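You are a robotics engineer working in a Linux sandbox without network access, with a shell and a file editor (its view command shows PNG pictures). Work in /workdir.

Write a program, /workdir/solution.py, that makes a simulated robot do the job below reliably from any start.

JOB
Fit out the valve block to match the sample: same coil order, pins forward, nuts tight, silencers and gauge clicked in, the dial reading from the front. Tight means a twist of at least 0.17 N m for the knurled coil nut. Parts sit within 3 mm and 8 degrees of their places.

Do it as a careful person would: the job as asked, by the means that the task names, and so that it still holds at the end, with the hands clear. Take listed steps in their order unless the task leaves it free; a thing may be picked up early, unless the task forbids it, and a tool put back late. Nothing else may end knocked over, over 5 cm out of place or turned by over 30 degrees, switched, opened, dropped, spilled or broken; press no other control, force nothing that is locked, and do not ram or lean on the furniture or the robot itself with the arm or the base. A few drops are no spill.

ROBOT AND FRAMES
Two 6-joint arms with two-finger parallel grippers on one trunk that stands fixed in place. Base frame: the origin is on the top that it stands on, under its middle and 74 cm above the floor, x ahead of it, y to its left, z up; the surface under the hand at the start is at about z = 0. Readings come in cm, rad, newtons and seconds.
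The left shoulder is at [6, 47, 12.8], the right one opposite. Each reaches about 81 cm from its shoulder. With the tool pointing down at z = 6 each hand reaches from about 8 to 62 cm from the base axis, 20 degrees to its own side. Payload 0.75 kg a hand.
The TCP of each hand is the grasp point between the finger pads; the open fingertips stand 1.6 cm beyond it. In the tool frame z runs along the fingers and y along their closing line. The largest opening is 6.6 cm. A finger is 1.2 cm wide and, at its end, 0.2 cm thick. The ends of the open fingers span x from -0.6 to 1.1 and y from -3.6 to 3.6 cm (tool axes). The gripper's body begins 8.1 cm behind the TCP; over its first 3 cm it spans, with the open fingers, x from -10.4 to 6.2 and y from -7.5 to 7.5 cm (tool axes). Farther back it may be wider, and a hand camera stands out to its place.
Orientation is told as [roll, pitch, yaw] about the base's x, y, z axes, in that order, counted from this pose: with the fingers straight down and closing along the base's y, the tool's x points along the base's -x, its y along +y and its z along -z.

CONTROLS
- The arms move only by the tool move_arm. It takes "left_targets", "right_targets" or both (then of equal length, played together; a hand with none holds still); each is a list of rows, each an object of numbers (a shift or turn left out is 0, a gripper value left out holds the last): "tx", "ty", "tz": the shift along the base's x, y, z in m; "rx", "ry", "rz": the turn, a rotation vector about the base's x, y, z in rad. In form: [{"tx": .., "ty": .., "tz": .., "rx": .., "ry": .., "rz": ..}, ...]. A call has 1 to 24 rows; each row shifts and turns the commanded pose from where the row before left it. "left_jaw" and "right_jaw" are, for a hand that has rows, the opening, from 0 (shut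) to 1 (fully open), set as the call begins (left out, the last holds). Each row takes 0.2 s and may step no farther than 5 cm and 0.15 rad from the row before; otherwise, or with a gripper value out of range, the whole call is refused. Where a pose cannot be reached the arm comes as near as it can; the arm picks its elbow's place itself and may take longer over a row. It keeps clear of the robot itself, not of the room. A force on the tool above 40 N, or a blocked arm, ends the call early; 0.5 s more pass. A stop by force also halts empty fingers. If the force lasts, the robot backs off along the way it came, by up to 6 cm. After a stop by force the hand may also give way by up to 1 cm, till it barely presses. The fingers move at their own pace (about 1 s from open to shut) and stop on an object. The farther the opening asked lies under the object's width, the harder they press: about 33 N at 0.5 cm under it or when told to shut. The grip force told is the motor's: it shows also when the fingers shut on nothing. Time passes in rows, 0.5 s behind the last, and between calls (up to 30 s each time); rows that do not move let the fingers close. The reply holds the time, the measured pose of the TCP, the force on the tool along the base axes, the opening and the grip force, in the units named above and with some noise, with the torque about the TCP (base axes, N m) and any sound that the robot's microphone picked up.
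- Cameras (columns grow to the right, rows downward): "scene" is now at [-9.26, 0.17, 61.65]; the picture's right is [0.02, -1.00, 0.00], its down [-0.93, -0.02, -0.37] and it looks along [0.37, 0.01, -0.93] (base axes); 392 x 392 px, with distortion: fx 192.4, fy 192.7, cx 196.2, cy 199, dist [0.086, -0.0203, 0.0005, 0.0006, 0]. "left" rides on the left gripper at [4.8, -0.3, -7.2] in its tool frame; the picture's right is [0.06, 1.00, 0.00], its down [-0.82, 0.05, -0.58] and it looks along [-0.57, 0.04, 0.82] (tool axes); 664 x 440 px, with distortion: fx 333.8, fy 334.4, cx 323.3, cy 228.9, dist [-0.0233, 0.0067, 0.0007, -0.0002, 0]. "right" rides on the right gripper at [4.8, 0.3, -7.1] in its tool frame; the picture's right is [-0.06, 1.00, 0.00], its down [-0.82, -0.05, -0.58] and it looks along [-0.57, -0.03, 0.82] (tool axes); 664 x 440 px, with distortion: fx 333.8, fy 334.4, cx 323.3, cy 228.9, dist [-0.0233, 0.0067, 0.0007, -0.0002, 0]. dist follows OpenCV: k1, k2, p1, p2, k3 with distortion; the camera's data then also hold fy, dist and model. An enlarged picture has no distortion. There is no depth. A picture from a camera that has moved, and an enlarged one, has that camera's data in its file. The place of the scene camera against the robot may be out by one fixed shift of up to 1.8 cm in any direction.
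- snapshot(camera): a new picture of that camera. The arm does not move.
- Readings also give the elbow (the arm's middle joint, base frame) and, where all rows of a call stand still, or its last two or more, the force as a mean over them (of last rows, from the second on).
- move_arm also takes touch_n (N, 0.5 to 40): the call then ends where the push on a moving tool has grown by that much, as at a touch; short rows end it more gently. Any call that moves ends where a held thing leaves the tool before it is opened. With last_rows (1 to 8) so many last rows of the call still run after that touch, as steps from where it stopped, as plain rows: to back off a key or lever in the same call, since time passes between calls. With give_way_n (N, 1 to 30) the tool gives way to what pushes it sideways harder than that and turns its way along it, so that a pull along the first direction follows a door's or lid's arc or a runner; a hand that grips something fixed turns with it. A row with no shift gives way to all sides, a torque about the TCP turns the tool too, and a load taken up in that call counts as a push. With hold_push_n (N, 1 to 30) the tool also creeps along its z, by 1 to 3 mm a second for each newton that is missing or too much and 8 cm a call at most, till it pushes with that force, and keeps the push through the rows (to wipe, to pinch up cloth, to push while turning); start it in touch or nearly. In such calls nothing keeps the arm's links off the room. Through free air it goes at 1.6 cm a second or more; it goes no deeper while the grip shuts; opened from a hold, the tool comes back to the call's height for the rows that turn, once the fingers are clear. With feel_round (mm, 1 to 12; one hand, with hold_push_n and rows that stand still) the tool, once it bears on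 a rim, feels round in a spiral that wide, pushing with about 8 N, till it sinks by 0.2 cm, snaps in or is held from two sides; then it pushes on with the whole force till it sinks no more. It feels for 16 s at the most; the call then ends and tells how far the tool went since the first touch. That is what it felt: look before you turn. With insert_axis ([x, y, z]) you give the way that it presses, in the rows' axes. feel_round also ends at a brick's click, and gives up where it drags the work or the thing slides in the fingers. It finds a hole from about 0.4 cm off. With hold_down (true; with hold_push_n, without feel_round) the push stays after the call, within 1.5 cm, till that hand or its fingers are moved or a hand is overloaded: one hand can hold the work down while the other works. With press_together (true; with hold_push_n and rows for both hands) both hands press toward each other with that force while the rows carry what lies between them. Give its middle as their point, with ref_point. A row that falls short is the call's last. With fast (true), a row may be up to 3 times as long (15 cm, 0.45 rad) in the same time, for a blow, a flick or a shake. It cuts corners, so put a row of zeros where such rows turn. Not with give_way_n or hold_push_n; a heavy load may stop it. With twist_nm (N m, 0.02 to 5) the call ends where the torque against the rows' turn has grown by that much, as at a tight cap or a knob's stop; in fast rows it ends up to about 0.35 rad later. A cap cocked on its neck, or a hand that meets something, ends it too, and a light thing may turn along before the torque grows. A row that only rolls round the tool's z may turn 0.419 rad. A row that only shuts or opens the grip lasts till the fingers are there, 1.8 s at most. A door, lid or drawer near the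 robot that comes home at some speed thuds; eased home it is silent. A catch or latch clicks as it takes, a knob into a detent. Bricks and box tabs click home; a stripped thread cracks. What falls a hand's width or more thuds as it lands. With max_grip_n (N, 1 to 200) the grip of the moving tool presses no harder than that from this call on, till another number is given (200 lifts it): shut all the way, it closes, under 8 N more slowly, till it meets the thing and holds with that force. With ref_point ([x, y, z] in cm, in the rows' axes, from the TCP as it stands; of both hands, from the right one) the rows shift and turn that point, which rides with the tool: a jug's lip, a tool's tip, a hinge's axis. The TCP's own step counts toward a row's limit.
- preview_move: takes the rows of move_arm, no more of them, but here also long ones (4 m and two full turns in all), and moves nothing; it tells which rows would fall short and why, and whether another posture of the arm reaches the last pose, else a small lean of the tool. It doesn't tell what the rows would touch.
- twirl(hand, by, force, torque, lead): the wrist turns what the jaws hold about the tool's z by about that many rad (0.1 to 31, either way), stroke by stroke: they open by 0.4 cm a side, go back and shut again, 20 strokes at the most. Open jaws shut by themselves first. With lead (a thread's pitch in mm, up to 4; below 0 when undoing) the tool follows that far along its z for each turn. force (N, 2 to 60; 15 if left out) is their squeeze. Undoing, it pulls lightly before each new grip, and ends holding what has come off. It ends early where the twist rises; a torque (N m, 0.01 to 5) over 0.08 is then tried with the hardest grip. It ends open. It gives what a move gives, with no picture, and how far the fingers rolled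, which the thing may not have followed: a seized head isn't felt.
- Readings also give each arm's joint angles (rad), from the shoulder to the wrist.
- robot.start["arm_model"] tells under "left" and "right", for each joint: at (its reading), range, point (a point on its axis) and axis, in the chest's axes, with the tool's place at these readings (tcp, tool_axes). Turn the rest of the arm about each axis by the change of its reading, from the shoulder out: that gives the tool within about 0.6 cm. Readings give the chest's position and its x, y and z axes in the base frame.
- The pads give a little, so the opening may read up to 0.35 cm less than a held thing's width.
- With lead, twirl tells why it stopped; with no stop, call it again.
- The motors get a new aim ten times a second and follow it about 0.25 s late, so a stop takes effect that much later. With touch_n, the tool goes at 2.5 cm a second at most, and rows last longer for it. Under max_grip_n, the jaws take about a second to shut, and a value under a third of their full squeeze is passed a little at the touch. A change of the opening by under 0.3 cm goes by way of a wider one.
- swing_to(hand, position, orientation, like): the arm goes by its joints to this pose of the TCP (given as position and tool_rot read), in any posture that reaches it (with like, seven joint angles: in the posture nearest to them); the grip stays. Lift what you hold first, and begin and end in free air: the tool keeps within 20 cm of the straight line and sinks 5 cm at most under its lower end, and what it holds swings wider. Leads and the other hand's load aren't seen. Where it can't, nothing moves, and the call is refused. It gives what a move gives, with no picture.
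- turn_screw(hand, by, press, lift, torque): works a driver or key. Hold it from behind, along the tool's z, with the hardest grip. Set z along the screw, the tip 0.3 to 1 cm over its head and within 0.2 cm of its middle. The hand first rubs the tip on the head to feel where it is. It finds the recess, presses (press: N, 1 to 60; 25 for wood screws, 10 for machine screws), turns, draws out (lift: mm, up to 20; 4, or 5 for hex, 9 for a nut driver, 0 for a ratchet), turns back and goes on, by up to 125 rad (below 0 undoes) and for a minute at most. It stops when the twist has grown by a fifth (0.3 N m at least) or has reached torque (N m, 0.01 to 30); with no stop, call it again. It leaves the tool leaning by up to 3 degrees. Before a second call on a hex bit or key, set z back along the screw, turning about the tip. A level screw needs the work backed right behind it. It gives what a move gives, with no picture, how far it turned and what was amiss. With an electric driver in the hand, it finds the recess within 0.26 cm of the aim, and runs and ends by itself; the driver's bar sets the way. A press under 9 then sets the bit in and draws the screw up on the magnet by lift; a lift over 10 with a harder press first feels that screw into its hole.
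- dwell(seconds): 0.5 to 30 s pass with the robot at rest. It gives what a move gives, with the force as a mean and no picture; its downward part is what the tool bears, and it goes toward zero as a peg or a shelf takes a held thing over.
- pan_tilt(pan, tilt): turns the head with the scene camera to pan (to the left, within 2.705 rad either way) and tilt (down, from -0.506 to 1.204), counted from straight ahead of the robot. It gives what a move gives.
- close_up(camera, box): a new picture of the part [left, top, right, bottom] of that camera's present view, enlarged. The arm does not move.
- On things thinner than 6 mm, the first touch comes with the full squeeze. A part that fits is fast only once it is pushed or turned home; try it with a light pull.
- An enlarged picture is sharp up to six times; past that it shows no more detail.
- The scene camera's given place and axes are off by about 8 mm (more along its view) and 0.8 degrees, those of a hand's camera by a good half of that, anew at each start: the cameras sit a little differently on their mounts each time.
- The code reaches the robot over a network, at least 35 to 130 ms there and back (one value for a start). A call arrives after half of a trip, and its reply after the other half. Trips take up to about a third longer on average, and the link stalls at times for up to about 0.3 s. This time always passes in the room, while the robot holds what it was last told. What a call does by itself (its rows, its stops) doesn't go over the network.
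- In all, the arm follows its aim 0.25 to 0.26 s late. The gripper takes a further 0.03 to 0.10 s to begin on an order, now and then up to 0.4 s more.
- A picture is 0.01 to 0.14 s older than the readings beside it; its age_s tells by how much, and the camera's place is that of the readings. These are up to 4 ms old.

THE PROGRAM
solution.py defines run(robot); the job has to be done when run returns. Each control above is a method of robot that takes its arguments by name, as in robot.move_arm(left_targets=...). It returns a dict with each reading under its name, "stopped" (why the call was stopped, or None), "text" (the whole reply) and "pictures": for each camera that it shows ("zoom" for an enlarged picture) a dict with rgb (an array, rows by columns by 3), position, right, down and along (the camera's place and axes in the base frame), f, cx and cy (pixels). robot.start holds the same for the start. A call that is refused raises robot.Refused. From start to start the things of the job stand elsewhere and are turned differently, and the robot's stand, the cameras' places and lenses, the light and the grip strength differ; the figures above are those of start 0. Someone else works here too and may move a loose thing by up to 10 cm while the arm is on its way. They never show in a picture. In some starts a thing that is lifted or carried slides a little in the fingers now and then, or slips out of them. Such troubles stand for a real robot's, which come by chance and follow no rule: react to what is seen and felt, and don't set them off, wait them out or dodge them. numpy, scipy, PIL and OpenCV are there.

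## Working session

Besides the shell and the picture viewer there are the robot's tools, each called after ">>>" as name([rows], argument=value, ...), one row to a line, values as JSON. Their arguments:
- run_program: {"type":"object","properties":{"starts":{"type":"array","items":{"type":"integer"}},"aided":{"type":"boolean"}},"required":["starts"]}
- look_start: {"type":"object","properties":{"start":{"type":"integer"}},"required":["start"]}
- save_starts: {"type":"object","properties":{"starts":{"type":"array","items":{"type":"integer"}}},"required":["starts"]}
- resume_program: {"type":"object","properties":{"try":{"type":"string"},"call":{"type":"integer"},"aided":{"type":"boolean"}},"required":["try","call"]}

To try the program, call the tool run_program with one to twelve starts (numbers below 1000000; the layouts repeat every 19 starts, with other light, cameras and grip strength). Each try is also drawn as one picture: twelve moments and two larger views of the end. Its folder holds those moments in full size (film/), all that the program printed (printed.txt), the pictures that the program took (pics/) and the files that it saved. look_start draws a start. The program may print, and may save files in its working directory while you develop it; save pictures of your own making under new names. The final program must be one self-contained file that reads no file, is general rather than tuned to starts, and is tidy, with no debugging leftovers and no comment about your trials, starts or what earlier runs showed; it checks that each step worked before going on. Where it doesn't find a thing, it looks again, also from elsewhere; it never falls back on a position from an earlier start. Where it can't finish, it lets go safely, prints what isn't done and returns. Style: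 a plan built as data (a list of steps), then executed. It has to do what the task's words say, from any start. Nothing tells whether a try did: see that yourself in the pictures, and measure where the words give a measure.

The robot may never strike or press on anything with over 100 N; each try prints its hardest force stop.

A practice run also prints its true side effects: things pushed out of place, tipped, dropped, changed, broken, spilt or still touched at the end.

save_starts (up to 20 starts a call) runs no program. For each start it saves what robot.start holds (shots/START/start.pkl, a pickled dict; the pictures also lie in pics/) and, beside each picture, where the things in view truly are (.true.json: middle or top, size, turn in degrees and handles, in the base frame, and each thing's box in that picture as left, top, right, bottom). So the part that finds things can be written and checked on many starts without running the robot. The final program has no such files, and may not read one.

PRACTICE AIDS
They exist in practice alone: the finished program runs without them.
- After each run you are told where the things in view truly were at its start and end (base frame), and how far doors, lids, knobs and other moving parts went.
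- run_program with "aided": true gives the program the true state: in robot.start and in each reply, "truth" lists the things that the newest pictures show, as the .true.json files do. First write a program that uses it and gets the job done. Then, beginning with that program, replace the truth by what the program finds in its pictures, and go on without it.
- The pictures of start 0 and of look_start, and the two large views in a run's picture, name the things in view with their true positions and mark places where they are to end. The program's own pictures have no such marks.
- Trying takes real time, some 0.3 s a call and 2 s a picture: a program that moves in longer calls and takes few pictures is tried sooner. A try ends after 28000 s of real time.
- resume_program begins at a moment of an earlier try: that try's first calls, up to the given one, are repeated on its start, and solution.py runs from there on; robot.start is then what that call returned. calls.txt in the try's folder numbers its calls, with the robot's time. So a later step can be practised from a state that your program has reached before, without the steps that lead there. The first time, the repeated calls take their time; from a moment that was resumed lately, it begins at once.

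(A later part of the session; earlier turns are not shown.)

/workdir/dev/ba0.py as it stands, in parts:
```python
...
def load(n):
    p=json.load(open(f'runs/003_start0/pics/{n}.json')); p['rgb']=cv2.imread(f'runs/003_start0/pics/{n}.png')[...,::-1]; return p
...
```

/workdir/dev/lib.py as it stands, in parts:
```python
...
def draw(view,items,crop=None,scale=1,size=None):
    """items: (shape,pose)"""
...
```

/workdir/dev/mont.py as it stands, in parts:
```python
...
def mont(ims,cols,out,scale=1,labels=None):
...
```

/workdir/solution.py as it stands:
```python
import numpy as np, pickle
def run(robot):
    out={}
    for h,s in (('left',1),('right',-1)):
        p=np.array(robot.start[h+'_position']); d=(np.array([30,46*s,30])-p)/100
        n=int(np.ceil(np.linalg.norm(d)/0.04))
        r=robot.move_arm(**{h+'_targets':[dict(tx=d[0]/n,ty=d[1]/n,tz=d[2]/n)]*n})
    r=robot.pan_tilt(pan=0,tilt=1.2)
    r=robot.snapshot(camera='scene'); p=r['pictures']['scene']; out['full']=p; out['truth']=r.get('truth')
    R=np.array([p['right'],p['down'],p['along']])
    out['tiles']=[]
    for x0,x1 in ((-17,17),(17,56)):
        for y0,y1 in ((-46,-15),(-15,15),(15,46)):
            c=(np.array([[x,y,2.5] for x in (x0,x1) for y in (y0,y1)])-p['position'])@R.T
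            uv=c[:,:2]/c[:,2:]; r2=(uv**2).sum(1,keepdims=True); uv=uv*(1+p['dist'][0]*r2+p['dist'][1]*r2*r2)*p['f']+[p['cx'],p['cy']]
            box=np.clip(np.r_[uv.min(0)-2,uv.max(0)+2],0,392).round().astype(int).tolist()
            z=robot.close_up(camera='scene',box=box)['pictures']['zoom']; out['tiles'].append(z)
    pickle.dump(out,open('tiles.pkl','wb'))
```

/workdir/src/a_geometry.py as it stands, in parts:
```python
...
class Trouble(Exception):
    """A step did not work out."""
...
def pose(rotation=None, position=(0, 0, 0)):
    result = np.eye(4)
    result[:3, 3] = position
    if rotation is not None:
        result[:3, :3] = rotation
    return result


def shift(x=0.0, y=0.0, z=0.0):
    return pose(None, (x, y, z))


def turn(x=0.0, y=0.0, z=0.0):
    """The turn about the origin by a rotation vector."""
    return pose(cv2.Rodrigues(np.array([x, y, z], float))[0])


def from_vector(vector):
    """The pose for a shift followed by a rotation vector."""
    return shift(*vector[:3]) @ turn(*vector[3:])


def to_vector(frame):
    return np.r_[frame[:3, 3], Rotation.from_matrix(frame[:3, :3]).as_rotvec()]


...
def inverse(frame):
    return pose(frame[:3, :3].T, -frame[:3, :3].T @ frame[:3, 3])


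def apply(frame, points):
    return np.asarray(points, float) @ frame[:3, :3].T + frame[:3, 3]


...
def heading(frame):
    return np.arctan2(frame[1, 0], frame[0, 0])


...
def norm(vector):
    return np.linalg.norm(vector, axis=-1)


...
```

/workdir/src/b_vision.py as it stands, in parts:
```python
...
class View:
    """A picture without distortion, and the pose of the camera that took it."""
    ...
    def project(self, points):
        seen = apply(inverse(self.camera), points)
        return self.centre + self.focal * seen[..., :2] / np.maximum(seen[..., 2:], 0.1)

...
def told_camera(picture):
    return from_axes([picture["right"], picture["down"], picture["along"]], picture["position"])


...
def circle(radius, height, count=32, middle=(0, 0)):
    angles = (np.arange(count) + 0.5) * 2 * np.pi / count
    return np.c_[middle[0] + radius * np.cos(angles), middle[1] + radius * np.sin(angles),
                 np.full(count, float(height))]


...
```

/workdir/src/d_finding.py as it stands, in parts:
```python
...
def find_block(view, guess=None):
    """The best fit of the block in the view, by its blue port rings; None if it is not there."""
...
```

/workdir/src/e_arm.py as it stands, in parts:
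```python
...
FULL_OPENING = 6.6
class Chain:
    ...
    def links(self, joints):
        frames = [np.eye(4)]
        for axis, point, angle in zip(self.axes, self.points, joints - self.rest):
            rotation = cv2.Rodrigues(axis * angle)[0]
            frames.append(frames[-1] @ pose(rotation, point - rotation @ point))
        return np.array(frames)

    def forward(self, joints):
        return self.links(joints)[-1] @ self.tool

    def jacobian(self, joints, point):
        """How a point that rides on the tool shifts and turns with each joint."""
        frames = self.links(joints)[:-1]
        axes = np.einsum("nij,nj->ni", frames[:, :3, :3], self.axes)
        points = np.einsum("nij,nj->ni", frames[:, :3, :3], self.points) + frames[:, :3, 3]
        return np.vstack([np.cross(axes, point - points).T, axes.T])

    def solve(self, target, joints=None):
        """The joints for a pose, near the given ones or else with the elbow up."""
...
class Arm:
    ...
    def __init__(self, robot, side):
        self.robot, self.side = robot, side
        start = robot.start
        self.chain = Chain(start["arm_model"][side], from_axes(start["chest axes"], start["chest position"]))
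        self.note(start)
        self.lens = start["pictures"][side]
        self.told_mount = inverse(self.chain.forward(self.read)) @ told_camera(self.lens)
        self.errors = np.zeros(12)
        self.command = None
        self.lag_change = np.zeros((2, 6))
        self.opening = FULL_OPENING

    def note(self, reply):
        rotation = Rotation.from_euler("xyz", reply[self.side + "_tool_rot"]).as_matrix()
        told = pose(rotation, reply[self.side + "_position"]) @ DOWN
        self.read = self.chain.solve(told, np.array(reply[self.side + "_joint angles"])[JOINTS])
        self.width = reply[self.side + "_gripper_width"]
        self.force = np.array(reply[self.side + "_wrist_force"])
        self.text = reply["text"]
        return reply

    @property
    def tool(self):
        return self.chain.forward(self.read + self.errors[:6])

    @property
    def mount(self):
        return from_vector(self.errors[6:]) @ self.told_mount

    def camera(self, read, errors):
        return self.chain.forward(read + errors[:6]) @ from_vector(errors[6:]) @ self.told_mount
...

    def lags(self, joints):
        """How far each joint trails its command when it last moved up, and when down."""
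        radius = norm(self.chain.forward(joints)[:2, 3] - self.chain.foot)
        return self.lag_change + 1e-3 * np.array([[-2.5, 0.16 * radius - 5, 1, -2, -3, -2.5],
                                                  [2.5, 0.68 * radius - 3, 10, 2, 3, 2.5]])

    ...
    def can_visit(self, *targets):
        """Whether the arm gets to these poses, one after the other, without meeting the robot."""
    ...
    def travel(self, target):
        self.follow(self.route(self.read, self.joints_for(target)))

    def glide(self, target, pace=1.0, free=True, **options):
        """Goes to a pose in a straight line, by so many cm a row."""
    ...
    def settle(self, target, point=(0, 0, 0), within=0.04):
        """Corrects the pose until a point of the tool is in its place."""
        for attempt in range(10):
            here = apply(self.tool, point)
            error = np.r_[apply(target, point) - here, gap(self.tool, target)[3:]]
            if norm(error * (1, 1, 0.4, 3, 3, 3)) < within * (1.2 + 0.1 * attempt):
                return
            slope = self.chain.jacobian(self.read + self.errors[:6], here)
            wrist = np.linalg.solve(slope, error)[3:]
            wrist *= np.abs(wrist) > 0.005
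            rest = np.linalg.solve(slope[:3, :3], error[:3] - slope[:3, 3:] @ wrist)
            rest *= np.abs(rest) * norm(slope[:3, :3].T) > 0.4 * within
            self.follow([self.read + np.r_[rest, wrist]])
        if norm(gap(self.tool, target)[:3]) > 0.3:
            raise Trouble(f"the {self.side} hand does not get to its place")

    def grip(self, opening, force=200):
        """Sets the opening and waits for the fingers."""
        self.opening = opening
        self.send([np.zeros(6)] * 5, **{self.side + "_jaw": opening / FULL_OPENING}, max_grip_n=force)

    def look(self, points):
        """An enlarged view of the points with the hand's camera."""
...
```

```bash
cd /workdir && cat > src/f_bench.py <<'E'
# ---------------------------------------------------------------------------- the bench

TRAVEL_HEIGHT = 16.0
SURVEY_TILES = [(x, y) for x in (27, -2, 56) for y in (0, 29, -29)]
CALIBRATION_VIEWS = [(0, 0, 0), (0, 0.25, 0), (0.7, 0, 0.2), (1.5, 0, 0), (2.3, -0.15, 0), (3.1, 0, 0),
                     (-2.3, 0.15, 0), (-1.5, 0, 0), (-0.7, 0, -0.2), (0, -0.25, 0)]


class Bench:
    """The two arms, the head camera and where the block is."""

    def __init__(self, robot):
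        self.robot = robot
        self.arms = [Arm(robot, "left"), Arm(robot, "right")]
        self.block = None
        self.sightings = []
        self.head_shift = np.zeros(3)
        self.head = None

    def rise(self, arm, height=TRAVEL_HEIGHT):
        if arm.tool[2, 3] < height - 1:
            arm.glide(shift(z=height - arm.tool[2, 3]) @ arm.tool, 2.0)

    def park(self, arm):
        place = shift(*arm.chain.foot + (25, 0), 28) @ DOWN
        if norm(gap(arm.tool, place)[:3]) > 3:
            self.rise(arm)
            arm.travel(place)

    def use(self, arm):
        for other in self.arms:
            if other is not arm:
                self.park(other)

    def head_view(self, x, y, half=18.0):
        """An enlarged view of a square of the bench with the head camera."""
        if self.head is None:
            self.robot.pan_tilt(pan=0.0, tilt=1.2)
            self.head = self.robot.snapshot(camera="scene")["pictures"]["scene"]
        whole = View(self.head)
        flat = (whole.project(box((x - half, x + half), (y - half, y + half), (0, 4)).corners) - whole.centre)
        square = (flat ** 2).sum(1, keepdims=True) / whole.focal ** 2
        pixels = whole.centre + flat * np.polyval([self.head["dist"][1], self.head["dist"][0], 1], square)
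        frame = np.r_[pixels.min(0), pixels.max(0)].clip(0, np.tile(whole.size, 2)).round().astype(int)
        picture = self.robot.close_up(camera="scene", box=frame.tolist())["pictures"]["zoom"]
        return View(picture, shift(*self.head_shift) @ told_camera(picture))

    def locate_block(self):
        for arm in self.arms:
            self.park(arm)
        for x, y in [(20, 0), (14, 0), *SURVEY_TILES]:
            fit = find_block(self.head_view(x, y))
            if fit and fit.count > 100:
                eye, seen = told_camera(self.head)[:3, 3], fit.pose[:3, 3]
                place = eye + (seen - eye) * (BLOCK_HEIGHT - eye[2]) / (seen[2] - eye[2])
                self.block = shift(*place) @ turn(z=heading(fit.pose))
                self.block_from_head = seen
                return
        raise Trouble("the valve block is not to be seen")

    def calibrate(self, arm):
        """Looks at the block from all round, to learn how the arm's readings and camera are off."""
        self.use(arm)
        aim = apply(self.block, (3.0, 0, 2.5))
        good = 0
        for yaw, pitch, roll in CALIBRATION_VIEWS:
            attitude = turn(z=yaw * np.sign(arm.chain.foot[1]) * -1) @ turn(roll, pitch, 0) @ DOWN
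            target = shift(*aim - apply(attitude @ arm.mount, (0, -3.5, 18.0))) @ attitude
            if not arm.can_visit(target):
                continue
            arm.travel(target)
            margin = 4.5 if good == 0 else 2.5
            view = arm.look(apply(self.block, np.vstack([circle(margin, 0, 8, port[:2, 3]) for port in PORTS]
                                                        + [circle(margin / 2, TUBE_TOP, 8, tube[:2, 3]) for tube in TUBES])))
            fit = find_block(view, self.block)
            if fit and fit.count > 80:
                good += 1
                self.sightings.append((arm, arm.read, view, fit))
                self.adjust()
        if good < 5:
            raise Trouble(f"the {arm.side} hand does not see the block well enough")
        self.head_shift = self.block[:3, 3] - self.block_from_head

    def adjust(self):
        """Finds the block's pose and the arms' errors that explain all sightings best."""
        noise = np.diag(np.square([0.012] * 3 + [0.0008] * 3))
        weights = [np.linalg.cholesky(np.linalg.inv(np.linalg.inv(fit.information + np.eye(6)) + noise)).T
                   for *_, fit in self.sightings]
        spread = np.tile([0.03] * 6 + [0.45] * 3 + [0.007] * 3, 2)

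        def unpack(values):
            return shift(values[0], values[1], BLOCK_HEIGHT) @ turn(z=values[2]), values[3:].reshape(2, 12)

        def residuals(values):
            block, errors = unpack(values)
            found = [values[3:] / spread, (values[:2] - self.block[:2, 3]) / 2.0]
            for (arm, read, view, fit), weight in zip(self.sightings, weights):
                camera = arm.camera(read, errors[self.arms.index(arm)])
                miss = weight @ to_vector(inverse(fit.pose) @ view.camera @ inverse(camera) @ block)
                found.append(miss / (1 + (norm(miss) / 6) ** 2) ** 0.25)
            return np.concatenate(found)

        start = np.r_[self.block[:2, 3], heading(self.block), self.arms[0].errors, self.arms[1].errors]
        result = least_squares(residuals, start, x_scale=np.r_[1, 1, 0.03, spread], max_nfev=12)
        self.block, errors = unpack(result.x)
        for arm, values in zip(self.arms, errors):
            arm.errors = values


E
cat > dev/harness.py <<'E'
import pickle,traceback,time,sys
sys.path.insert(0,'/workdir/dev')
class Logged:
    def __init__(s,robot): s._r=robot; s.start=robot.start; s.Refused=robot.Refused; s.log=[]; s.truth=robot.start.get('truth')
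    def __getattr__(s,name):
        f=getattr(s._r,name)
        def call(**k):
            r=f(**k); s.log.append((name,k,strip(r)))
            if r.get('truth'): s.truth=r['truth']
            return r
        return call
def strip(r):
    r=dict(r)
    if 'pictures' in r: r['pictures']={c:{k:v for k,v in p.items() if k!='rgb'} for c,p in r['pictures'].items()}
    return r
def logged(fn):
    def run(robot):
        L=Logged(robot)
        try: fn(L)
        except Exception: traceback.print_exc(file=sys.stdout)
        pickle.dump(dict(start=strip(robot.start),log=L.log),open('log.pkl','wb'))
    return run
E
cat > dev/exp1.py <<'E'
import sys; sys.path.insert(0,'/workdir/dev')
from lib import *; from harness import *
def main(robot):
    B=Bench(robot); t=time.process_time(); B.locate_block(); print('block',to_vector(B.block),B.block_from_head)
    for arm in B.arms:
        B.calibrate(arm); print(arm.side,arm.errors,to_vector(B.block),time.process_time()-t)
    for arm,read,view,fit in B.sightings:
        d=to_vector(inverse(fit.pose)@view.camera@inverse(arm.camera(read,arm.errors))@B.block); print(arm.side,round(fit.support,2),fit.count,d*[10,10,10,57,57,57])
    pickle.dump(dict(block=B.block,errors=[a.errors for a in B.arms],mounts=[a.told_mount for a in B.arms]),open('cal.pkl','wb'))
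    arm=B.arms[0]; B.use(arm)
    rng=np.random.default_rng(1)
    for k in range(5):
        T=B.block@shift(6.7,5.2*(k%3-1),10)@DOWN if k<3 else shift(12,15+5*k,8)@turn(z=1)@DOWN
        arm.travel(shift(z=4)@T); print('travel',gap(arm.tool,shift(z=4)@T)*[10,10,10,1e3,1e3,1e3])
        arm.glide(T); n=len(robot.log); print(' glide',gap(arm.tool,T)*[10,10,10,1e3,1e3,1e3]); arm.settle(T); print(' settle',len(robot.log)-n,gap(arm.tool,T)*[10,10,10,1e3,1e3,1e3])
        for j in range(3):
            T=shift(z=-0.4)@T; arm.glide(T); print('  down',gap(arm.tool,T)*[10,10,10,1e3,1e3,1e3])
        T=shift(z=1)@T; arm.glide(T); print('  up',gap(arm.tool,T)*[10,10,10,1e3,1e3,1e3])
        B.rise(arm)
    print(arm.lag_change*1e3)
run=logged(main)
E
cp dev/exp1.py solution.py
```

```text
(no output)
```

>>> run_program(starts=[0], aided=true)

```text
start 0: the program ran to its end; ended at 113 s after 75 calls; force stops 0; side effects: none; picture: runs/009_start0/film.png
truly, at the start (base frame, cm): green valve coil middle [16.2, 23.6, 2.3], turned -46.0 degrees; orange valve coil middle [19.1, 19.5, 2.3], turned -60.0 degrees; blue valve coil middle [13.1, 27.9, 2.3], turned -50.0 degrees; knurled coil nut middle [8.2, 24.4, 1.5], turned -54.0 degrees; knurled coil nut middle [11.2, 20.2, 1.5], turned -54.0 degrees; knurled coil nut middle [12.4, 15.7, 1.5], turned 4.0 degrees; silencer middle [26.7, -20.9, 3.2], turned -106.0 degrees; silencer middle [25.5, -25.2, 3.2], turned -106.0 degrees; pressure gauge middle [23.9, -31.0, 2.7], turned -106.0 degrees; kit board middle [24.6, -26.5, 1.1], turned -106.0 degrees; kit board middle [13.7, 21.9, 0.4], turned -54.0 degrees; green parts bin middle [55.5, -33.0, 3.8], turned -88.0 degrees
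truly, at the end (base frame, cm): green valve coil middle [16.2, 23.6, 2.3], turned -46.0 degrees; orange valve coil middle [19.1, 19.5, 2.3], turned -60.0 degrees; blue valve coil middle [13.1, 27.9, 2.3], turned -50.0 degrees; knurled coil nut middle [8.2, 24.4, 1.5], turned -54.0 degrees; knurled coil nut middle [11.2, 20.2, 1.5], turned -54.0 degrees; knurled coil nut middle [12.4, 15.7, 1.5], turned 4.0 degrees; silencer middle [26.7, -20.9, 3.2], turned -106.0 degrees; silencer middle [25.5, -25.2, 3.2], turned -106.0 degrees; pressure gauge middle [23.9, -31.0, 2.7], turned -106.0 degrees; kit board middle [24.6, -26.5, 1.1], turned -106.0 degrees; green parts bin middle [55.5, -33.0, 3.8], turned -88.0 degrees; kit board middle [13.7, 21.9, 0.4], turned -54.0 degrees
block [20.641 -2.355  2.2    0.     0.     0.01 ] [20.11  -2.314  3.25 ]
left [-0.     0.007 -0.006  0.02  -0.018 -0.023  0.124  0.067  0.137 -0.    -0.007  0.001] [21.879 -3.249  2.2    0.     0.     0.015] 5.847686241
right [-0.007  0.002  0.013 -0.005  0.013  0.04   0.594  0.042 -0.671  0.    -0.007  0.002] [21.514 -3.286  2.2    0.     0.    -0.007] 17.225937305000002
left 0.98 182 [-0.09   0.223  0.153 -0.044 -0.098 -0.041]
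left 0.99 182 [-0.15   0.504 -0.792 -0.022  0.214  0.008]
left 0.99 161 [ 0.109 -0.475  0.576 -0.119  0.12   0.012]
left 1.0 184 [ 0.188 -0.088 -0.244 -0.03   0.196  0.019]
left 0.94 166 [-0.126  0.64  -0.908  0.093  0.131 -0.081]
left 0.99 182 [-0.055  0.137 -0.351 -0.044  0.173 -0.038]
left 1.0 168 [-0.092 -0.066 -0.079 -0.163  0.223 -0.133]
left 0.99 171 [-0.287  0.002  0.134 -0.076  0.42   0.108]
left 0.97 187 [ 0.001 -0.074  0.232 -0.108 -0.125 -0.001]
left 0.92 188 [-0.11  -0.548  0.87  -0.115  0.221 -0.133]
right 0.89 176 [ 0.075  0.177  0.231  0.038 -0.161 -0.047]
right 0.91 174 [ 0.119 -0.281 -0.345 -0.078 -0.089 -0.005]
right 0.96 180 [-0.082 -0.271 -0.224  0.011  0.144  0.061]
right 0.95 185 [-0.052  0.011  0.188  0.009  0.149  0.027]
right 0.89 180 [-0.144 -0.321 -0.259 -0.045  0.132  0.061]
right 0.86 174 [-0.104  0.135 -0.249  0.063  0.101  0.017]
right 0.96 180 [0.021 0.356 0.229 0.228 0.154 0.123]
right 0.96 192 [ 0.012 -0.127  0.14   0.073  0.09   0.047]
right 0.97 170 [-0.063 -0.071 -0.13  -0.003  0.084 -0.108]
right 0.94 172 [ 0.07   0.789  0.877  0.24  -0.087  0.021]
Traceback (most recent call last):
  File "/workdir/dev/harness.py", line 19, in run
    try: fn(L)
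         ~~^^^
  File "solution.py", line 14, in main
    arm.travel(shift(z=4)@T); print('travel',gap(arm.tool,shift(z=4)@T)*[10,10,10,1e3,1e3,1e3])
    ~~~~~~~~~~^^^^^^^^^^^^^^
  File "<string>", line 502, in travel
  File "<string>", line 414, in joints_for
  File "<string>", line 374, in solve
lib.Trouble: a pose is out of reach
```

```bash
cd /workdir; cat > dev/t3.py <<'E'
import sys,pickle,json; sys.path.insert(0,'dev')
from lib import *
for s in range(19):
    f=sorted(glob.glob(f'runs/*_start{s}/tiles.pkl'))
    st=pickle.load(open(f'shots/{s}/start.pkl','rb'))
    if f:
        T=pickle.load(open(f[-1],'rb'))['tiles']; fits=[find_block(View(t)) for t in T]; fits=[x for x in fits if x]
        if not fits: print(s,'none in one tile'); continue
        F=max(fits,key=lambda x:x.count*x.support); B=F.pose
    else: continue
    r=lambda P,sg:norm(apply(B,P[:3,3])[:2]-[6,47*sg]).round(1).item()
    print(s,B[:3,3],round(heading(B),2),round(F.support,2),F.count,'L tubes',[r(t,1) for t in TUBES],'R',[r(t,-1) for t in TUBES],'R ports',[r(t,-1) for t in PORTS], np.array(st['arm_model']['left']['point'][1]))
E
python3 dev/t3.py
cat > dev/replay.py <<'E'
import pickle,glob,cv2
class Diverged(BaseException): pass
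class Replay:
    class Refused(Exception): pass
    def __init__(s,folder):
        d=pickle.load(open(folder+'/log.pkl','rb')); s.folder=folder; s.start=d['start']; s.log=d['log']; s.k=0; s.fill(s.start,0); s.truth=s.start.get('truth')
    def fill(s,r,n):
        for c,p in r.get('pictures',{}).items(): p['rgb']=cv2.imread(f'{s.folder}/pics/{n:03d}_{c}.png')[...,::-1].copy()
        return r
    def at(s,n): return s.fill(s.log[n-1][2],n)
    def __getattr__(s,name):
        def call(**k):
            if s.k>=len(s.log) or s.log[s.k][0]!=name: raise Diverged(s.k,name)
            s.k+=1; r=s.at(s.k); s.truth=r.get('truth') or s.truth
            return r
        return call
E
cat > dev/t4.py <<'E'
import sys; sys.path.insert(0,'dev')
from lib import *; from replay import *; from mont import mont
R=Replay('runs/009_start0'); B=Bench(R); B.locate_block(); told=[]
for a in B.arms: B.calibrate(a)
pics=[r['pictures']['zoom'] for n,k,r in R.log if n=='close_up' and k['camera']!='scene']
pickle.dump((B.block,[a.errors for a in B.arms],[(B.arms.index(a),read,view,fit,told_camera(p)) for (a,read,view,fit),p in zip(B.sightings,pics)]),open('/tmp/s.pkl','wb'))
for (a,read,view,fit),p in zip(B.sightings,pics):
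    print(to_vector(inverse(a.chain.forward(read))@told_camera(p)@inverse(a.told_mount))*[10,10,10,1e3,1e3,1e3], gap(a.chain.forward(read)@a.told_mount,told_camera(p))[:3]*10, np.sqrt(np.diag(np.linalg.inv(fit.information)))*[10,10,10,1e3,1e3,1e3])
mont([draw(v,[(BLOCK,f.pose)]) for a,r,v,f in B.sightings[:10:2]+B.sightings[11:12]],3,'v/a.png')
E
python3 dev/t4.py
```

```text
0 [20.117 -2.314  3.201] 0.01 0.88 192 L tubes [48.7, 53.5, 58.3] R [54.1, 49.4, 44.7] R ports [52.8, 46.9, 41.0] [ 6. 47.  0.]
1 [20.347  1.558  2.134] 0.0 0.84 192 L tubes [45.4, 50.1, 54.8] R [57.7, 52.9, 48.2] R ports [56.6, 50.6, 44.7] [ 6. 47.  0.]
2 [25.013  0.376  1.751] -0.02 0.86 192 L tubes [48.9, 53.3, 57.9] R [58.5, 53.8, 49.3] R ports [56.9, 51.0, 45.3] [ 6. 47.  0.]
3 none in one tile
4 [27.902  1.237  3.486] -0.01 0.82 192 L tubes [49.7, 54.0, 58.5] R [60.6, 56.0, 51.6] R ports [58.7, 53.0, 47.4] [ 6. 47.  0.]
5 [26.147  3.946  3.353] 0.0 0.86 192 L tubes [46.4, 50.7, 55.2] R [62.2, 57.6, 53.1] R ports [60.6, 54.8, 49.1] [ 6. 47.  0.]
6 [18.32   0.968  0.588] 0.0 0.85 192 L tubes [45.0, 49.8, 54.6] R [56.5, 51.6, 46.8] R ports [55.5, 49.5, 43.6] [ 6. 47.  0.]
7 [10.982  0.237  1.823] -0.02 0.87 156 L tubes [43.4, 48.3, 53.4] R [53.6, 48.5, 43.5] R ports [53.7, 47.5, 41.3] [ 6. 47.  0.]
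8 [16.2    1.662  3.652] 0.01 0.91 153 L tubes [43.4, 48.3, 53.2] R [56.5, 51.6, 46.7] R ports [55.8, 49.7, 43.7] [ 6. 47.  0.]
9 [16.072  7.21   2.72 ] 0.01 0.86 144 L tubes [38.4, 43.1, 48.0] R [61.8, 56.8, 51.9] R ports [61.2, 55.1, 49.1] [ 6. 47.  0.]
10 [16.982  5.523  1.016] 0.01 0.89 148 L tubes [40.3, 45.0, 49.9] R [60.4, 55.5, 50.6] R ports [59.7, 53.7, 47.6] [ 6. 47.  0.]
12 [11.641  1.097  2.612] -0.0 0.98 124 L tubes [42.5, 47.5, 52.6] R [54.7, 49.6, 44.6] R ports [54.6, 48.4, 42.3] [ 6. 47.  0.]
13 none in one tile
16 [17.037  3.398  2.766] 3.14 1.0 154 L tubes [49.0, 43.8, 38.6] R [45.4, 50.6, 55.8] R ports [45.5, 51.6, 57.7] [ 6. 47.  0.]
17 [21.442 -2.564  4.211] -0.01 0.84 192 L tubes [49.7, 54.3, 59.1] R [54.3, 49.6, 45.0] R ports [53.0, 47.0, 41.2] [ 6. 47.  0.][ WARN:0@0.518] global loadsave.cpp:275 findDecoder imread_('runs/009_start0/pics/006_scene.png'): can't open/read file: check file path/integrity
Traceback (most recent call last):
  File "/workdir/dev/t4.py", line 3, in <module>
    R=Replay('runs/009_start0'); B=Bench(R); B.locate_block(); told=[]
                                             ~~~~~~~~~~~~~~^^
  File "<string>", line 600, in locate_block
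  File "<string>", line 587, in head_view
  File "/workdir/dev/replay.py", line 14, in call
    s.k+=1; r=s.at(s.k); s.truth=r.get('truth') or s.truth
              ~~~~^^^^^
  File "/workdir/dev/replay.py", line 10, in at
    def at(s,n): return s.fill(s.log[n-1][2],n)
                        ~~~~~~^^^^^^^^^^^^^^^^^
  File "/workdir/dev/replay.py", line 8, in fill
    for c,p in r.get('pictures',{}).items(): p['rgb']=cv2.imread(f'{s.folder}/pics/{n:03d}_{c}.png')[...,::-1].copy()
                                                      ~~~~~~~~~~~~~~~~~~~~~~~~~~~~~~~~~~~~~~~~~~~~~~^^^^^^^^^^
TypeError: 'NoneType' object is not subscriptable
```

```bash
cd /workdir; head -12 runs/009_start0/calls.txt; ls runs/009_start0/pics | head -20 | tr '\n' ' '; python3 -c "
import pickle
print([l[0] for l in pickle.load(open('runs/009_start0/log.pkl','rb'))['log']][:14])"
```

```text
1 0.8 s swing_to
2 3.4 s move_arm
3 4.2 s swing_to
4 7.8 s move_arm
5 8.9 s pan_tilt
6 9.0 s snapshot
7 9.1 s close_up
8 9.3 s preview_move
9 14.0 s move_arm
10 14.1 s close_up
11 14.4 s preview_move
12 16.0 s move_arm
000_left.json 000_left.png 000_right.json 000_right.png 000_scene.json 000_scene.png 007_scene.json 007_scene.png 008_zoom.json 008_zoom.png 011_zoom.json 011_zoom.png 015_zoom.json 015_zoom.png 019_zoom.json 019_zoom.png 022_zoom.json 022_zoom.png 026_zoom.json 026_zoom.png ['swing_to', 'move_arm', 'swing_to', 'move_arm', 'pan_tilt', 'snapshot', 'close_up', 'preview_move', 'move_arm', 'close_up', 'preview_move', 'move_arm', 'close_up', 'preview_move']
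```

```bash
cd /workdir; cat > dev/replay.py <<'E'
import pickle,glob,cv2,os
class Diverged(BaseException): pass
class Replay:
    class Refused(Exception): pass
    def __init__(s,folder):
        d=pickle.load(open(folder+'/log.pkl','rb')); s.folder=folder; s.start=d['start']; s.log=d['log']; s.k=0; s.truth=s.start.get('truth')
        for c,p in s.start['pictures'].items(): p['rgb']=cv2.imread(f'{folder}/pics/000_{c}.png')[...,::-1].copy()
        files=sorted((f for f in glob.glob(folder+'/pics/*.png') if '/000_' not in f),key=lambda f:int(os.path.basename(f).split('_')[0]))
        s.files=dict(zip([i+1 for i,l in enumerate(s.log) if l[2].get('pictures')],files))
    def at(s,n):
        r=dict(s.log[n-1][2])
        if r.get('pictures'): r['pictures']={c:dict(p,rgb=cv2.imread(s.files[n])[...,::-1].copy()) for c,p in r['pictures'].items()}
        return r
    def __getattr__(s,name):
        def call(**k):
            if s.k>=len(s.log) or s.log[s.k][0]!=name: raise Diverged(s.k,name)
            s.k+=1; r=s.at(s.k); s.truth=r.get('truth') or s.truth
            return r
        return call
E
sed -i "s/^pics=.*/pics=[r['pictures']['zoom'] for n,k,r in R.log if n=='close_up' and k['camera']!='scene']/; /^pickle.dump/d" dev/t4.py
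python3 dev/t4.py
```

```text
[-0.086 -0.293 -0.113 -0.846 -0.889  0.238] [ 0.021 -0.343  0.067] [0.042 0.028 0.076 1.208 2.614 0.814]
[-0.132 -0.321  0.422 -0.648  0.121  1.221] [ 0.036 -0.299 -0.446] [0.021 0.019 0.048 0.647 0.899 0.401]
[ 0.004 -0.947  0.165  1.181 -2.365  0.396] [-0.598 -0.5   -0.458] [0.055 0.034 0.1   1.656 2.859 1.031]
[ 0.02  -1.32  -0.105  0.402 -2.283 -0.853] [-1.343  0.058 -0.013] [0.031 0.04  0.072 0.761 1.017 0.548]
[-0.642 -1.624 -0.042  0.594 -1.603  0.971] [-1.507  0.598  0.047] [0.038 0.04  0.072 0.517 0.571 0.386]
[-1.073 -1.658 -0.084 -0.158 -1.871  0.83 ] [-1.051  1.558  0.011] [0.03  0.024 0.052 0.488 0.422 0.304]
[-1.173 -1.022 -0.09  -2.127 -0.979  1.15 ] [ 0.063  1.567 -0.087] [0.03  0.023 0.075 0.609 0.811 0.401]
[-1.16  -0.402 -0.022 -2.358 -0.67  -0.34 ] [0.646 1.08  0.018] [0.03  0.038 0.072 0.784 0.924 0.518]
[-0.566 -0.313  0.042 -0.134 -0.352 -1.331] [0.665 0.064 0.03 ] [0.042 0.028 0.072 1.222 2.742 0.807]
[-0.317 -0.214  0.033  0.477 -1.02   0.307] [ 0.259 -0.159 -0.017] [0.045 0.024 0.069 0.952 1.816 0.801]
[-0.198 -0.052 -0.258  0.501  0.403  2.178] [0.236 0.093 0.273] [0.036 0.029 0.073 1.262 3.456 0.72 ]
[-0.151  0.129 -0.054  0.218 -0.405  1.212] [0.13  0.203 0.006] [0.023 0.022 0.061 0.786 1.202 0.445]
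[-1.099 -0.687  0.228 -0.312  0.337  1.981] [ 1.22   0.348 -0.303] [0.029 0.033 0.068 0.992 1.307 0.529]
[-1.549 -1.222 -0.341 -0.71   0.374  0.823] [1.29  1.518 0.42 ] [0.031 0.045 0.074 0.73  0.899 0.514]
[-1.264 -2.343  0.075 -1.177 -1.159  0.767] [0.895 2.512 0.145] [0.041 0.035 0.065 0.425 0.457 0.366]
[-0.313 -3.014 -0.203 -0.705 -1.324  0.878] [-0.207  3.017  0.235] [0.041 0.027 0.064 0.518 0.448 0.36 ]
[ 0.996 -2.406 -0.176  1.308 -0.069  0.174] [-1.162  2.206  0.349] [0.039 0.029 0.083 0.629 0.725 0.433]
[ 1.263 -1.529 -0.254 -0.188 -2.121  0.925] [-1.652  1.221  0.188] [0.03  0.037 0.066 0.676 0.796 0.471]
[ 0.799 -0.213 -0.293  1.207 -0.259  1.269] [-0.652  0.476  0.295] [0.031 0.044 0.081 1.02  1.202 0.563]
[-0.424  0.164 -0.058  0.176 -0.324  1.468] [0.373 0.261 0.143] [0.042 0.025 0.069 1.013 1.982 0.779]
```

View /workdir/v/a.png

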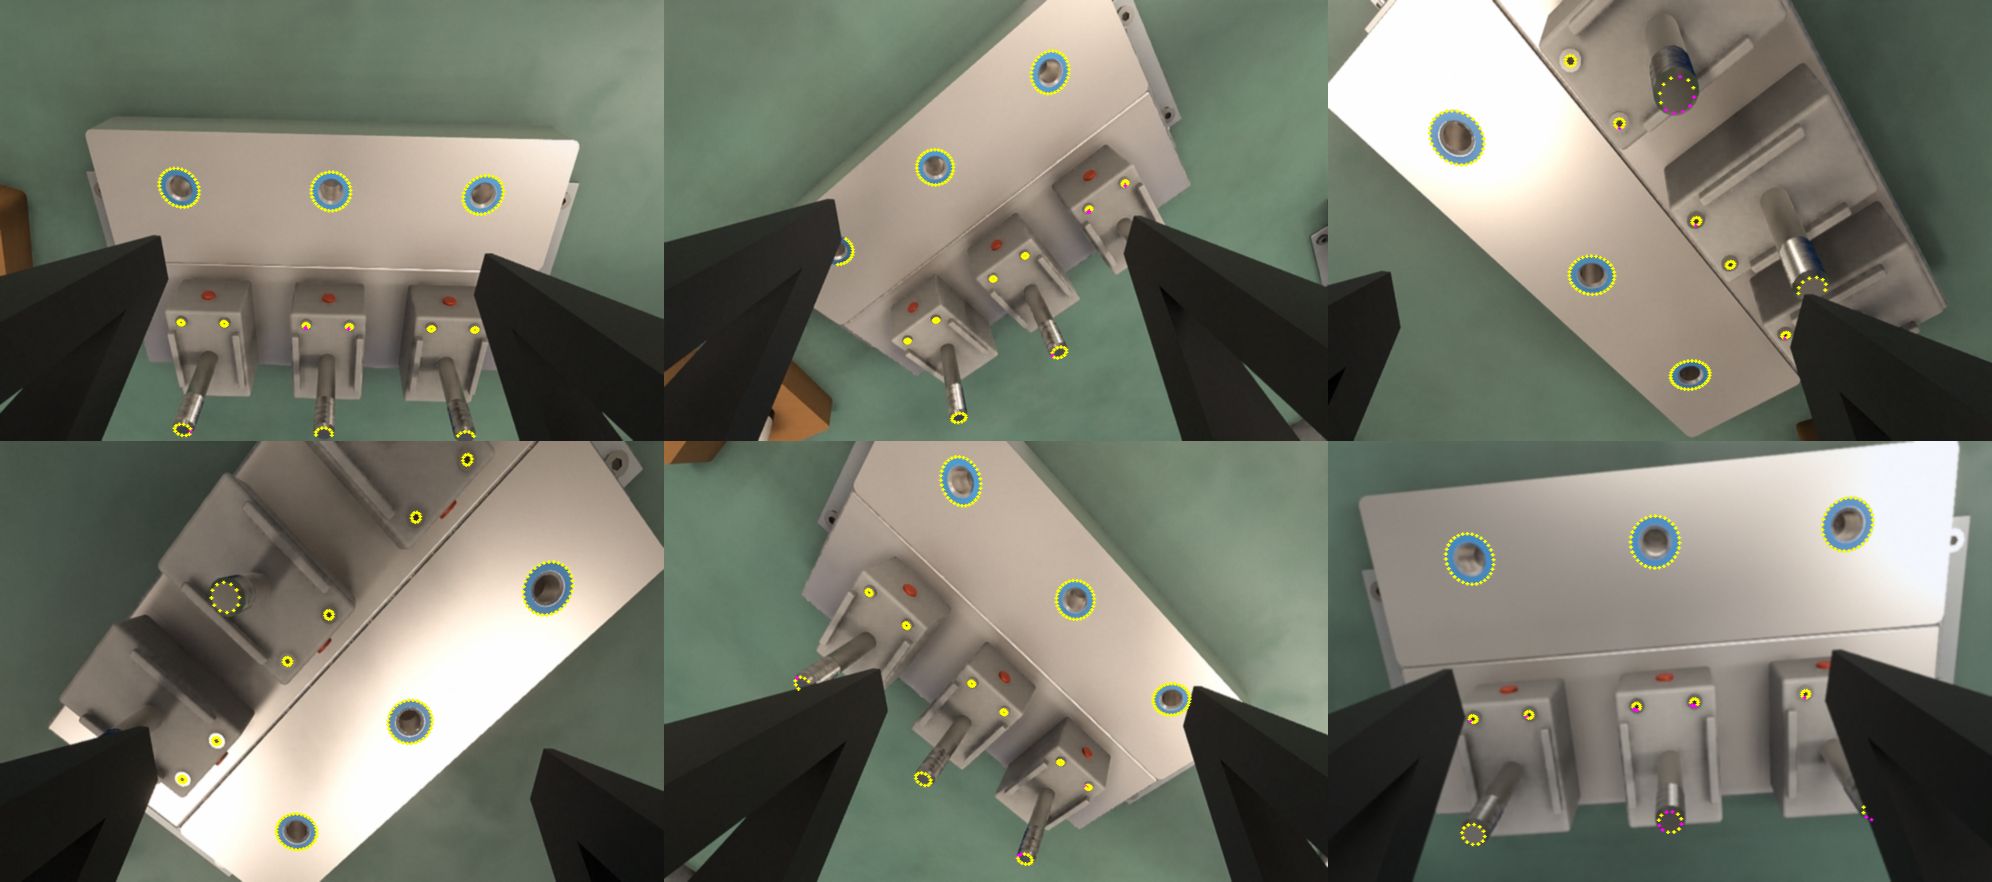

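```bash
cd /workdir; cat > dev/t5.py <<'E'
import sys; sys.path.insert(0,'dev')
from lib import *; from replay import *
R=Replay(sys.argv[1]); B=Bench(R); B.locate_block()
for a in B.arms: B.calibrate(a)
pics=[r['pictures']['zoom'] for n,k,r in R.log if n=='close_up' and k['camera']!='scene']
S=B.sightings
noise=np.diag(np.square([0.012]*3+[0.0008]*3))
W=[np.linalg.cholesky(np.linalg.inv(np.linalg.inv(f.information+np.eye(6))+noise)).T for *_,f in S]
def grav(ch,q):
    fr=ch.links(q); A=np.einsum('nij,nj->ni',fr[:-1,:3,:3],ch.axes); P=np.einsum('nij,nj->ni',fr[:-1,:3,:3],ch.points)+fr[:-1,:3,3]; T=ch.forward(q)
    ms=[(P[2],0.8,1),((P[2]+P[4])/2,0.6,2),(P[4],0.3,3),(apply(T,(-2,0,-12)),0.8,5)]
    return np.array([sum(np.dot(A[j],np.cross((x-P[j])/100,[0,0,-9.81*w])) for x,w,k in ms if k>=j) for j in range(6)])
G=[grav(a.chain,q) for a,q,_,_ in S]
def test(name,sh=1e-5,sag=1e-6,gain=1e-6,tilt=1e-6,sc=1e-6,show=False,cam=False):
    sp=np.r_[[0.03]*6,[0.45]*3,[0.007]*3,[sh]*3,[sag]*6,[gain]*6,[tilt]*2]; n=len(sp)
    Q=[a.chain.solve(told_camera(p)@inverse(a.told_mount),q) if cam else q for (a,q,_,_),p in zip(S,pics)]
    def res(x,out=None):
        blk=shift(x[0],x[1],2.2)@turn(z=x[2]); E=x[4:].reshape(2,n); o=[(E/sp).ravel(),[x[3]/sc]]
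        for (a,_,v,f),w,g,q in zip(S,W,G,Q):
            e=E[B.arms.index(a)]; C=shift(*e[12:15])@shift(*a.chain.foot)@turn(*e[27:29])@shift(*-a.chain.foot)@a.chain.forward(q+e[:6]+e[15:21]*g+e[21:27]*(q-[1.2,.4,1.3,0,1.4,1.]))@from_vector(e[6:12])@a.told_mount
            M=inverse(f.pose)@v.camera; M[:3,3]*=1+x[3]
            d=to_vector(M@inverse(C)@blk); o.append(w@d)
            if out is not None: out.append(d*[10,10,10,57,57,57])
        return np.concatenate(o)
    r=least_squares(res,np.r_[B.block[:2,3],0,0,np.zeros(2*n)],x_scale=np.r_[1,1,.03,sc,sp,sp]); out=[]; res(r.x,out)
    print(name,'cost',round(2*r.cost),r.x[:4],np.sqrt(np.mean(np.square(out),0)))
    if show: print(r.x[4:].reshape(2,n)); print(np.array(out))
test('plain'); test('shift',sh=.2); test('shift cam',sh=.2,cam=True); test('shift+sag',sh=.2,sag=.01); test('shift+gain',sh=.2,gain=.01);test('shift+scale',sh=.2,sc=.01); test('shift+tilt',sh=.2,tilt=.01); test('all',.2,.01,.01,.01,.01,True)
E
python3 dev/t5.py runs/009_start0
```

```text
plain cost 597 [21.526 -3.279 -0.007  0.   ] [0.121 0.317 0.425 0.107 0.19  0.069]
shift cost 516 [20.952 -3.248 -0.006  0.   ] [0.127 0.268 0.429 0.066 0.191 0.064]
shift cam cost 432 [21.1   -3.129 -0.007 -0.   ] [0.108 0.208 0.44  0.058 0.177 0.048]
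shift+sag cost 486 [21.034 -3.258 -0.004  0.   ] [0.139 0.247 0.419 0.058 0.194 0.064]
shift+gain cost 498 [20.903 -3.281 -0.006  0.   ] [0.122 0.276 0.423 0.07  0.194 0.049]
shift+scale cost 514 [20.933 -3.253 -0.006  0.006] [0.125 0.265 0.429 0.066 0.191 0.064]
shift+tilt cost 97 [21.722 -3.266 -0.011  0.   ] [0.085 0.113 0.076 0.042 0.14  0.052]
all cost 89 [21.719 -3.344 -0.01   0.002] [0.076 0.109 0.068 0.043 0.141 0.045]
[[ 0.011  0.001 -0.009  0.008 -0.019 -0.037  0.135  0.115  0.079 -0.001 -0.006  0.002 -0.008 -0.036  0.023 -0.     0.     0.001  0.002 -0.     0.003 -0.001 -0.001  0.002  0.002  0.001  0.    -0.001
   0.016]
 [-0.006  0.006  0.01  -0.013  0.011  0.045  0.608  0.051 -0.697  0.    -0.007  0.002  0.008  0.036  0.045 -0.    -0.     0.001  0.001  0.003 -0.001 -0.001 -0.    -0.004 -0.003 -0.001  0.     0.005
   0.009]]
[[-0.115  0.186 -0.03   0.001 -0.322 -0.026]
 [-0.047  0.065 -0.105 -0.067 -0.022 -0.034]
 [ 0.032 -0.151 -0.002 -0.031 -0.065  0.008]
 [ 0.027 -0.169  0.013 -0.003  0.044  0.093]
 [ 0.016  0.171  0.064  0.081 -0.029  0.021]
 [-0.022  0.04   0.08   0.024 -0.002 -0.014]
 [ 0.047 -0.112 -0.007 -0.064  0.007 -0.042]
 [-0.059 -0.016  0.033  0.017  0.164 -0.   ]
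 [ 0.206  0.022 -0.117 -0.016 -0.383  0.069]
 [ 0.003 -0.001 -0.081  0.021 -0.007 -0.075]
 [-0.136  0.008 -0.066 -0.06  -0.218 -0.064]
 [ 0.06   0.131  0.024 -0.008 -0.154  0.002]
 [ 0.017 -0.031 -0.07   0.03   0.018 -0.007]
 [-0.058 -0.     0.126 -0.053  0.059 -0.014]
 [ 0.063 -0.114  0.047 -0.04   0.006 -0.001]
 [-0.055  0.126 -0.132 -0.004  0.008 -0.003]
 [ 0.074  0.085 -0.001  0.096  0.029  0.07 ]
 [ 0.002 -0.22   0.057 -0.011  0.011  0.065]
 [-0.031  0.011  0.01  -0.014  0.056 -0.037]
 [ 0.097  0.005 -0.028 -0.015 -0.181 -0.039]]
```

```bash
cd /workdir; python3 - <<'E'
p='src/e_arm.py'; s=open(p).read()
s=s.replace("self.errors = np.zeros(12)","self.errors = np.zeros(18)")
old=s[s.index("    @property\n    def tool"):s.index("    def lags")]
new='''    def stand(self, errors):
        return shift(*self.chain.foot) @ from_vector(errors[12:]) @ shift(*-self.chain.foot)

    def true_tool(self, read, errors):
        """The errors are those of the six joints, of the camera's mount and of the arm's stand."""
        return self.stand(errors) @ self.chain.forward(read + errors[:6])

    def true_mount(self, errors):
        return from_vector(errors[6:12]) @ self.told_mount

    @property
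    def tool(self):
        return self.true_tool(self.read, self.errors)

    @property
    def mount(self):
        return self.true_mount(self.errors)

    def joints_for(self, target, near=None):
        """The readings at which the tool is truly at the target."""
        seed = None if near is None else near + self.errors[:6]
        return self.chain.solve(inverse(self.stand(self.errors)) @ target, seed) - self.errors[:6]

    def reaches(self, target):
        try:
            joints = self.joints_for(target)
        except Trouble:
            return False
        low, high = self.chain.limits.T
        return ((joints > low + (0.12, 0.12, 0.42, 0.12, 0.12, 0.12)) & (joints < high - 0.12)).all()

'''
s=s.replace(old,new)
s=s.replace("slope = self.chain.jacobian(self.read + self.errors[:6], here)","slope = self.chain.jacobian(self.read, apply(self.chain.forward(self.read), point))")
open(p,'w').write(s)
p='src/f_bench.py'; s=open(p).read()
s=s.replace("[0.007] * 3, 2)","[0.007] * 3 + [0.12] * 3 + [0.015] * 3, 2)").replace("reshape(2, 12)","reshape(2, -1)")
s=s.replace("""                camera = arm.camera(read, errors[self.arms.index(arm)])
""","""                own = errors[self.arms.index(arm)]
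                camera = arm.true_tool(read, own) @ arm.true_mount(own)
""").replace("TRAVEL_HEIGHT = 16.0","TRAVEL_HEIGHT = 14.5")
open(p,'w').write(s)
E
cat > dev/exp2.py <<'E'
import sys; sys.path.insert(0,'/workdir/dev')
from lib import *; from harness import *
np.set_printoptions(precision=1)
U=[10,10,10,1e3,1e3,1e3]
def main(robot):
    B=Bench(robot); B.locate_block(); truth=robot.start['truth']; shots=[]
    for arm in B.arms: B.calibrate(arm)
    print(to_vector(B.block).round(3).tolist())
    def snap(arm,label,P,r=3.2):
        v=arm.look(P+r*np.vstack([np.eye(3),-np.eye(3)])); v.blinds=[]; v.rgb=v.rgb.round().astype(np.uint8); shots.append((label,v.__dict__,arm.tool,arm.width,robot.truth)); pickle.dump((B.block,shots),open('shots.pkl','wb'))
    def tr(name,k=0): return [t for t in truth if t['name'].startswith(name)][k]
    def now(name,P):
        c=[t for t in robot.truth if t['name'].startswith(name)]
        if c: t=min(c,key=lambda t:norm(t['centre']-P)); print('   truth',t['centre'],t['yaw'],t['tilt'],t['foot_top_z'])
    def settle(arm,T,point=(0,0,0)):
        n=len(robot.log); arm.settle(T,point); print('  settle',len(robot.log)-n,gap(arm.tool,T)*U)
    def pick(arm,name,P,h,opening):
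        T=P@shift(z=h)@DOWN; B.use(arm); B.rise(arm); arm.grip(FULL_OPENING)
        arm.travel(shift(z=TRAVEL_HEIGHT-T[2,3])@T); snap(arm,name+' high',P[:3,3]+(0,0,h/2))
        arm.glide(shift(z=3.5)@T); print('  glide',gap(arm.tool,shift(z=3.5)@T)*U); arm.grip(opening); settle(arm,shift(z=3.5)@T); snap(arm,name+' low',P[:3,3]+(0,0,h/2))
        arm.glide(T); settle(arm,T); snap(arm,name+' open',P[:3,3]+(0,0,h/2)); arm.grip(0); print(name,'width',arm.width,arm.force,arm.text[:200] if 'sound' in arm.text else ''); held=inverse(arm.tool)@P
        snap(arm,name+' shut',P[:3,3]+(0,0,h/2))
        for dz in (0.7,1.5,3): arm.glide(shift(z=dz)@T); print('  lift',gap(arm.tool,shift(z=dz)@T)*U,arm.force)
        B.rise(arm); snap(arm,name+' held',apply(arm.tool@held,(0,0,h/2))); now(name,arm.tool[:3,3]); return held
    def lower(arm,name,held,S,z0,z1,step,limit):
        T=lambda z:B.block@S@shift(z=z)@inverse(held)
        arm.travel(shift(z=TRAVEL_HEIGHT-T(0)[2,3])@T(0)); arm.glide(T(z0)); settle(arm,T(z0),held[:3,3]); snap(arm,name+' over',apply(B.block@S,(0,0,z0+1)),4)
        for z in np.arange(z0-step,z1,-step):
            arm.glide(T(z),free=False); p=(inverse(B.block@S)@arm.tool@held)[:3,3]; print('  z %.2f'%z,p*10,arm.force,[l for l in arm.text.split('\n') if 'sound' in l or 'heard' in l])
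            if p[2]-z>limit: break
        snap(arm,name+' down',apply(B.block@S,(0,0,z+1)),4); now(name,apply(B.block@S,(0,0,z+1)))
    L,R=B.arms
    t=tr('green valve'); P=shift(*t['centre'][:2],0.8)@turn(z=np.radians(t['yaw']+90))@shift(x=0.6)
    held=pick(L,'green valve',P,2.4,3.6); lower(L,'green valve',held,TUBES[0],7.3,1.5,0.4,0.5)
    L.grip(3.4); B.rise(L); snap(L,'green valve placed',apply(B.block@TUBES[0],(0,0,4)),4); now('green valve',L.tool[:3,3])
    t=tr('knurled',1); P=shift(*t['centre'][:2],0.8)@turn(z=0.6)
    held=pick(L,'knurled',P,1.9,3.8); lower(L,'knurled',held,TUBES[0],7.3,5,0.2,0.3)
    pickle.dump(dict(block=B.block,errors=[a.errors for a in B.arms],mounts=[a.told_mount for a in B.arms],held=held,command=L.command),open('/workdir/dev/cal.pkl','wb')); print('calls',len(robot.log))
    for k in range(3):
        r=L.note(robot.twirl(hand='left',by=6.28,lead=1.0,torque=0.22)); L.command=None; print(r['text'].split('truth')[0][:700]); print((inverse(B.block@TUBES[0])@L.tool)[:3,3])
        snap(L,'knurled twirl',apply(B.block@TUBES[0],(0,0,6.5)),3); now('knurled',L.tool[:3,3])
        if r['stopped']: break
    L.grip(4); B.rise(L)
    t=tr('silencer',0); P=shift(*t['centre'][:2],0.7)
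    held=pick(R,'silencer',P,3.8,3.2); lower(R,'silencer',held,PORTS[2],0.4,-4,0.3,1.6); R.grip(3.2); B.rise(R); snap(R,'silencer placed',apply(B.block@PORTS[2],(0,0,1)),4); now('silencer',R.tool[:3,3])
    t=tr('pressure'); P=shift(*t['centre'][:2],0.7)@turn(z=np.radians(t['yaw']+90))
    held=pick(R,'pressure',P,4.0,5.6); lower(R,'pressure',held,PORTS[1],0.4,-4,0.3,1.6); R.grip(5.6); B.rise(R); snap(R,'pressure placed',apply(B.block@PORTS[1],(0,0,1)),4); now('pressure',R.tool[:3,3])
run=logged(main)
E
cp dev/exp2.py solution.py
```

```text
(no output)
```

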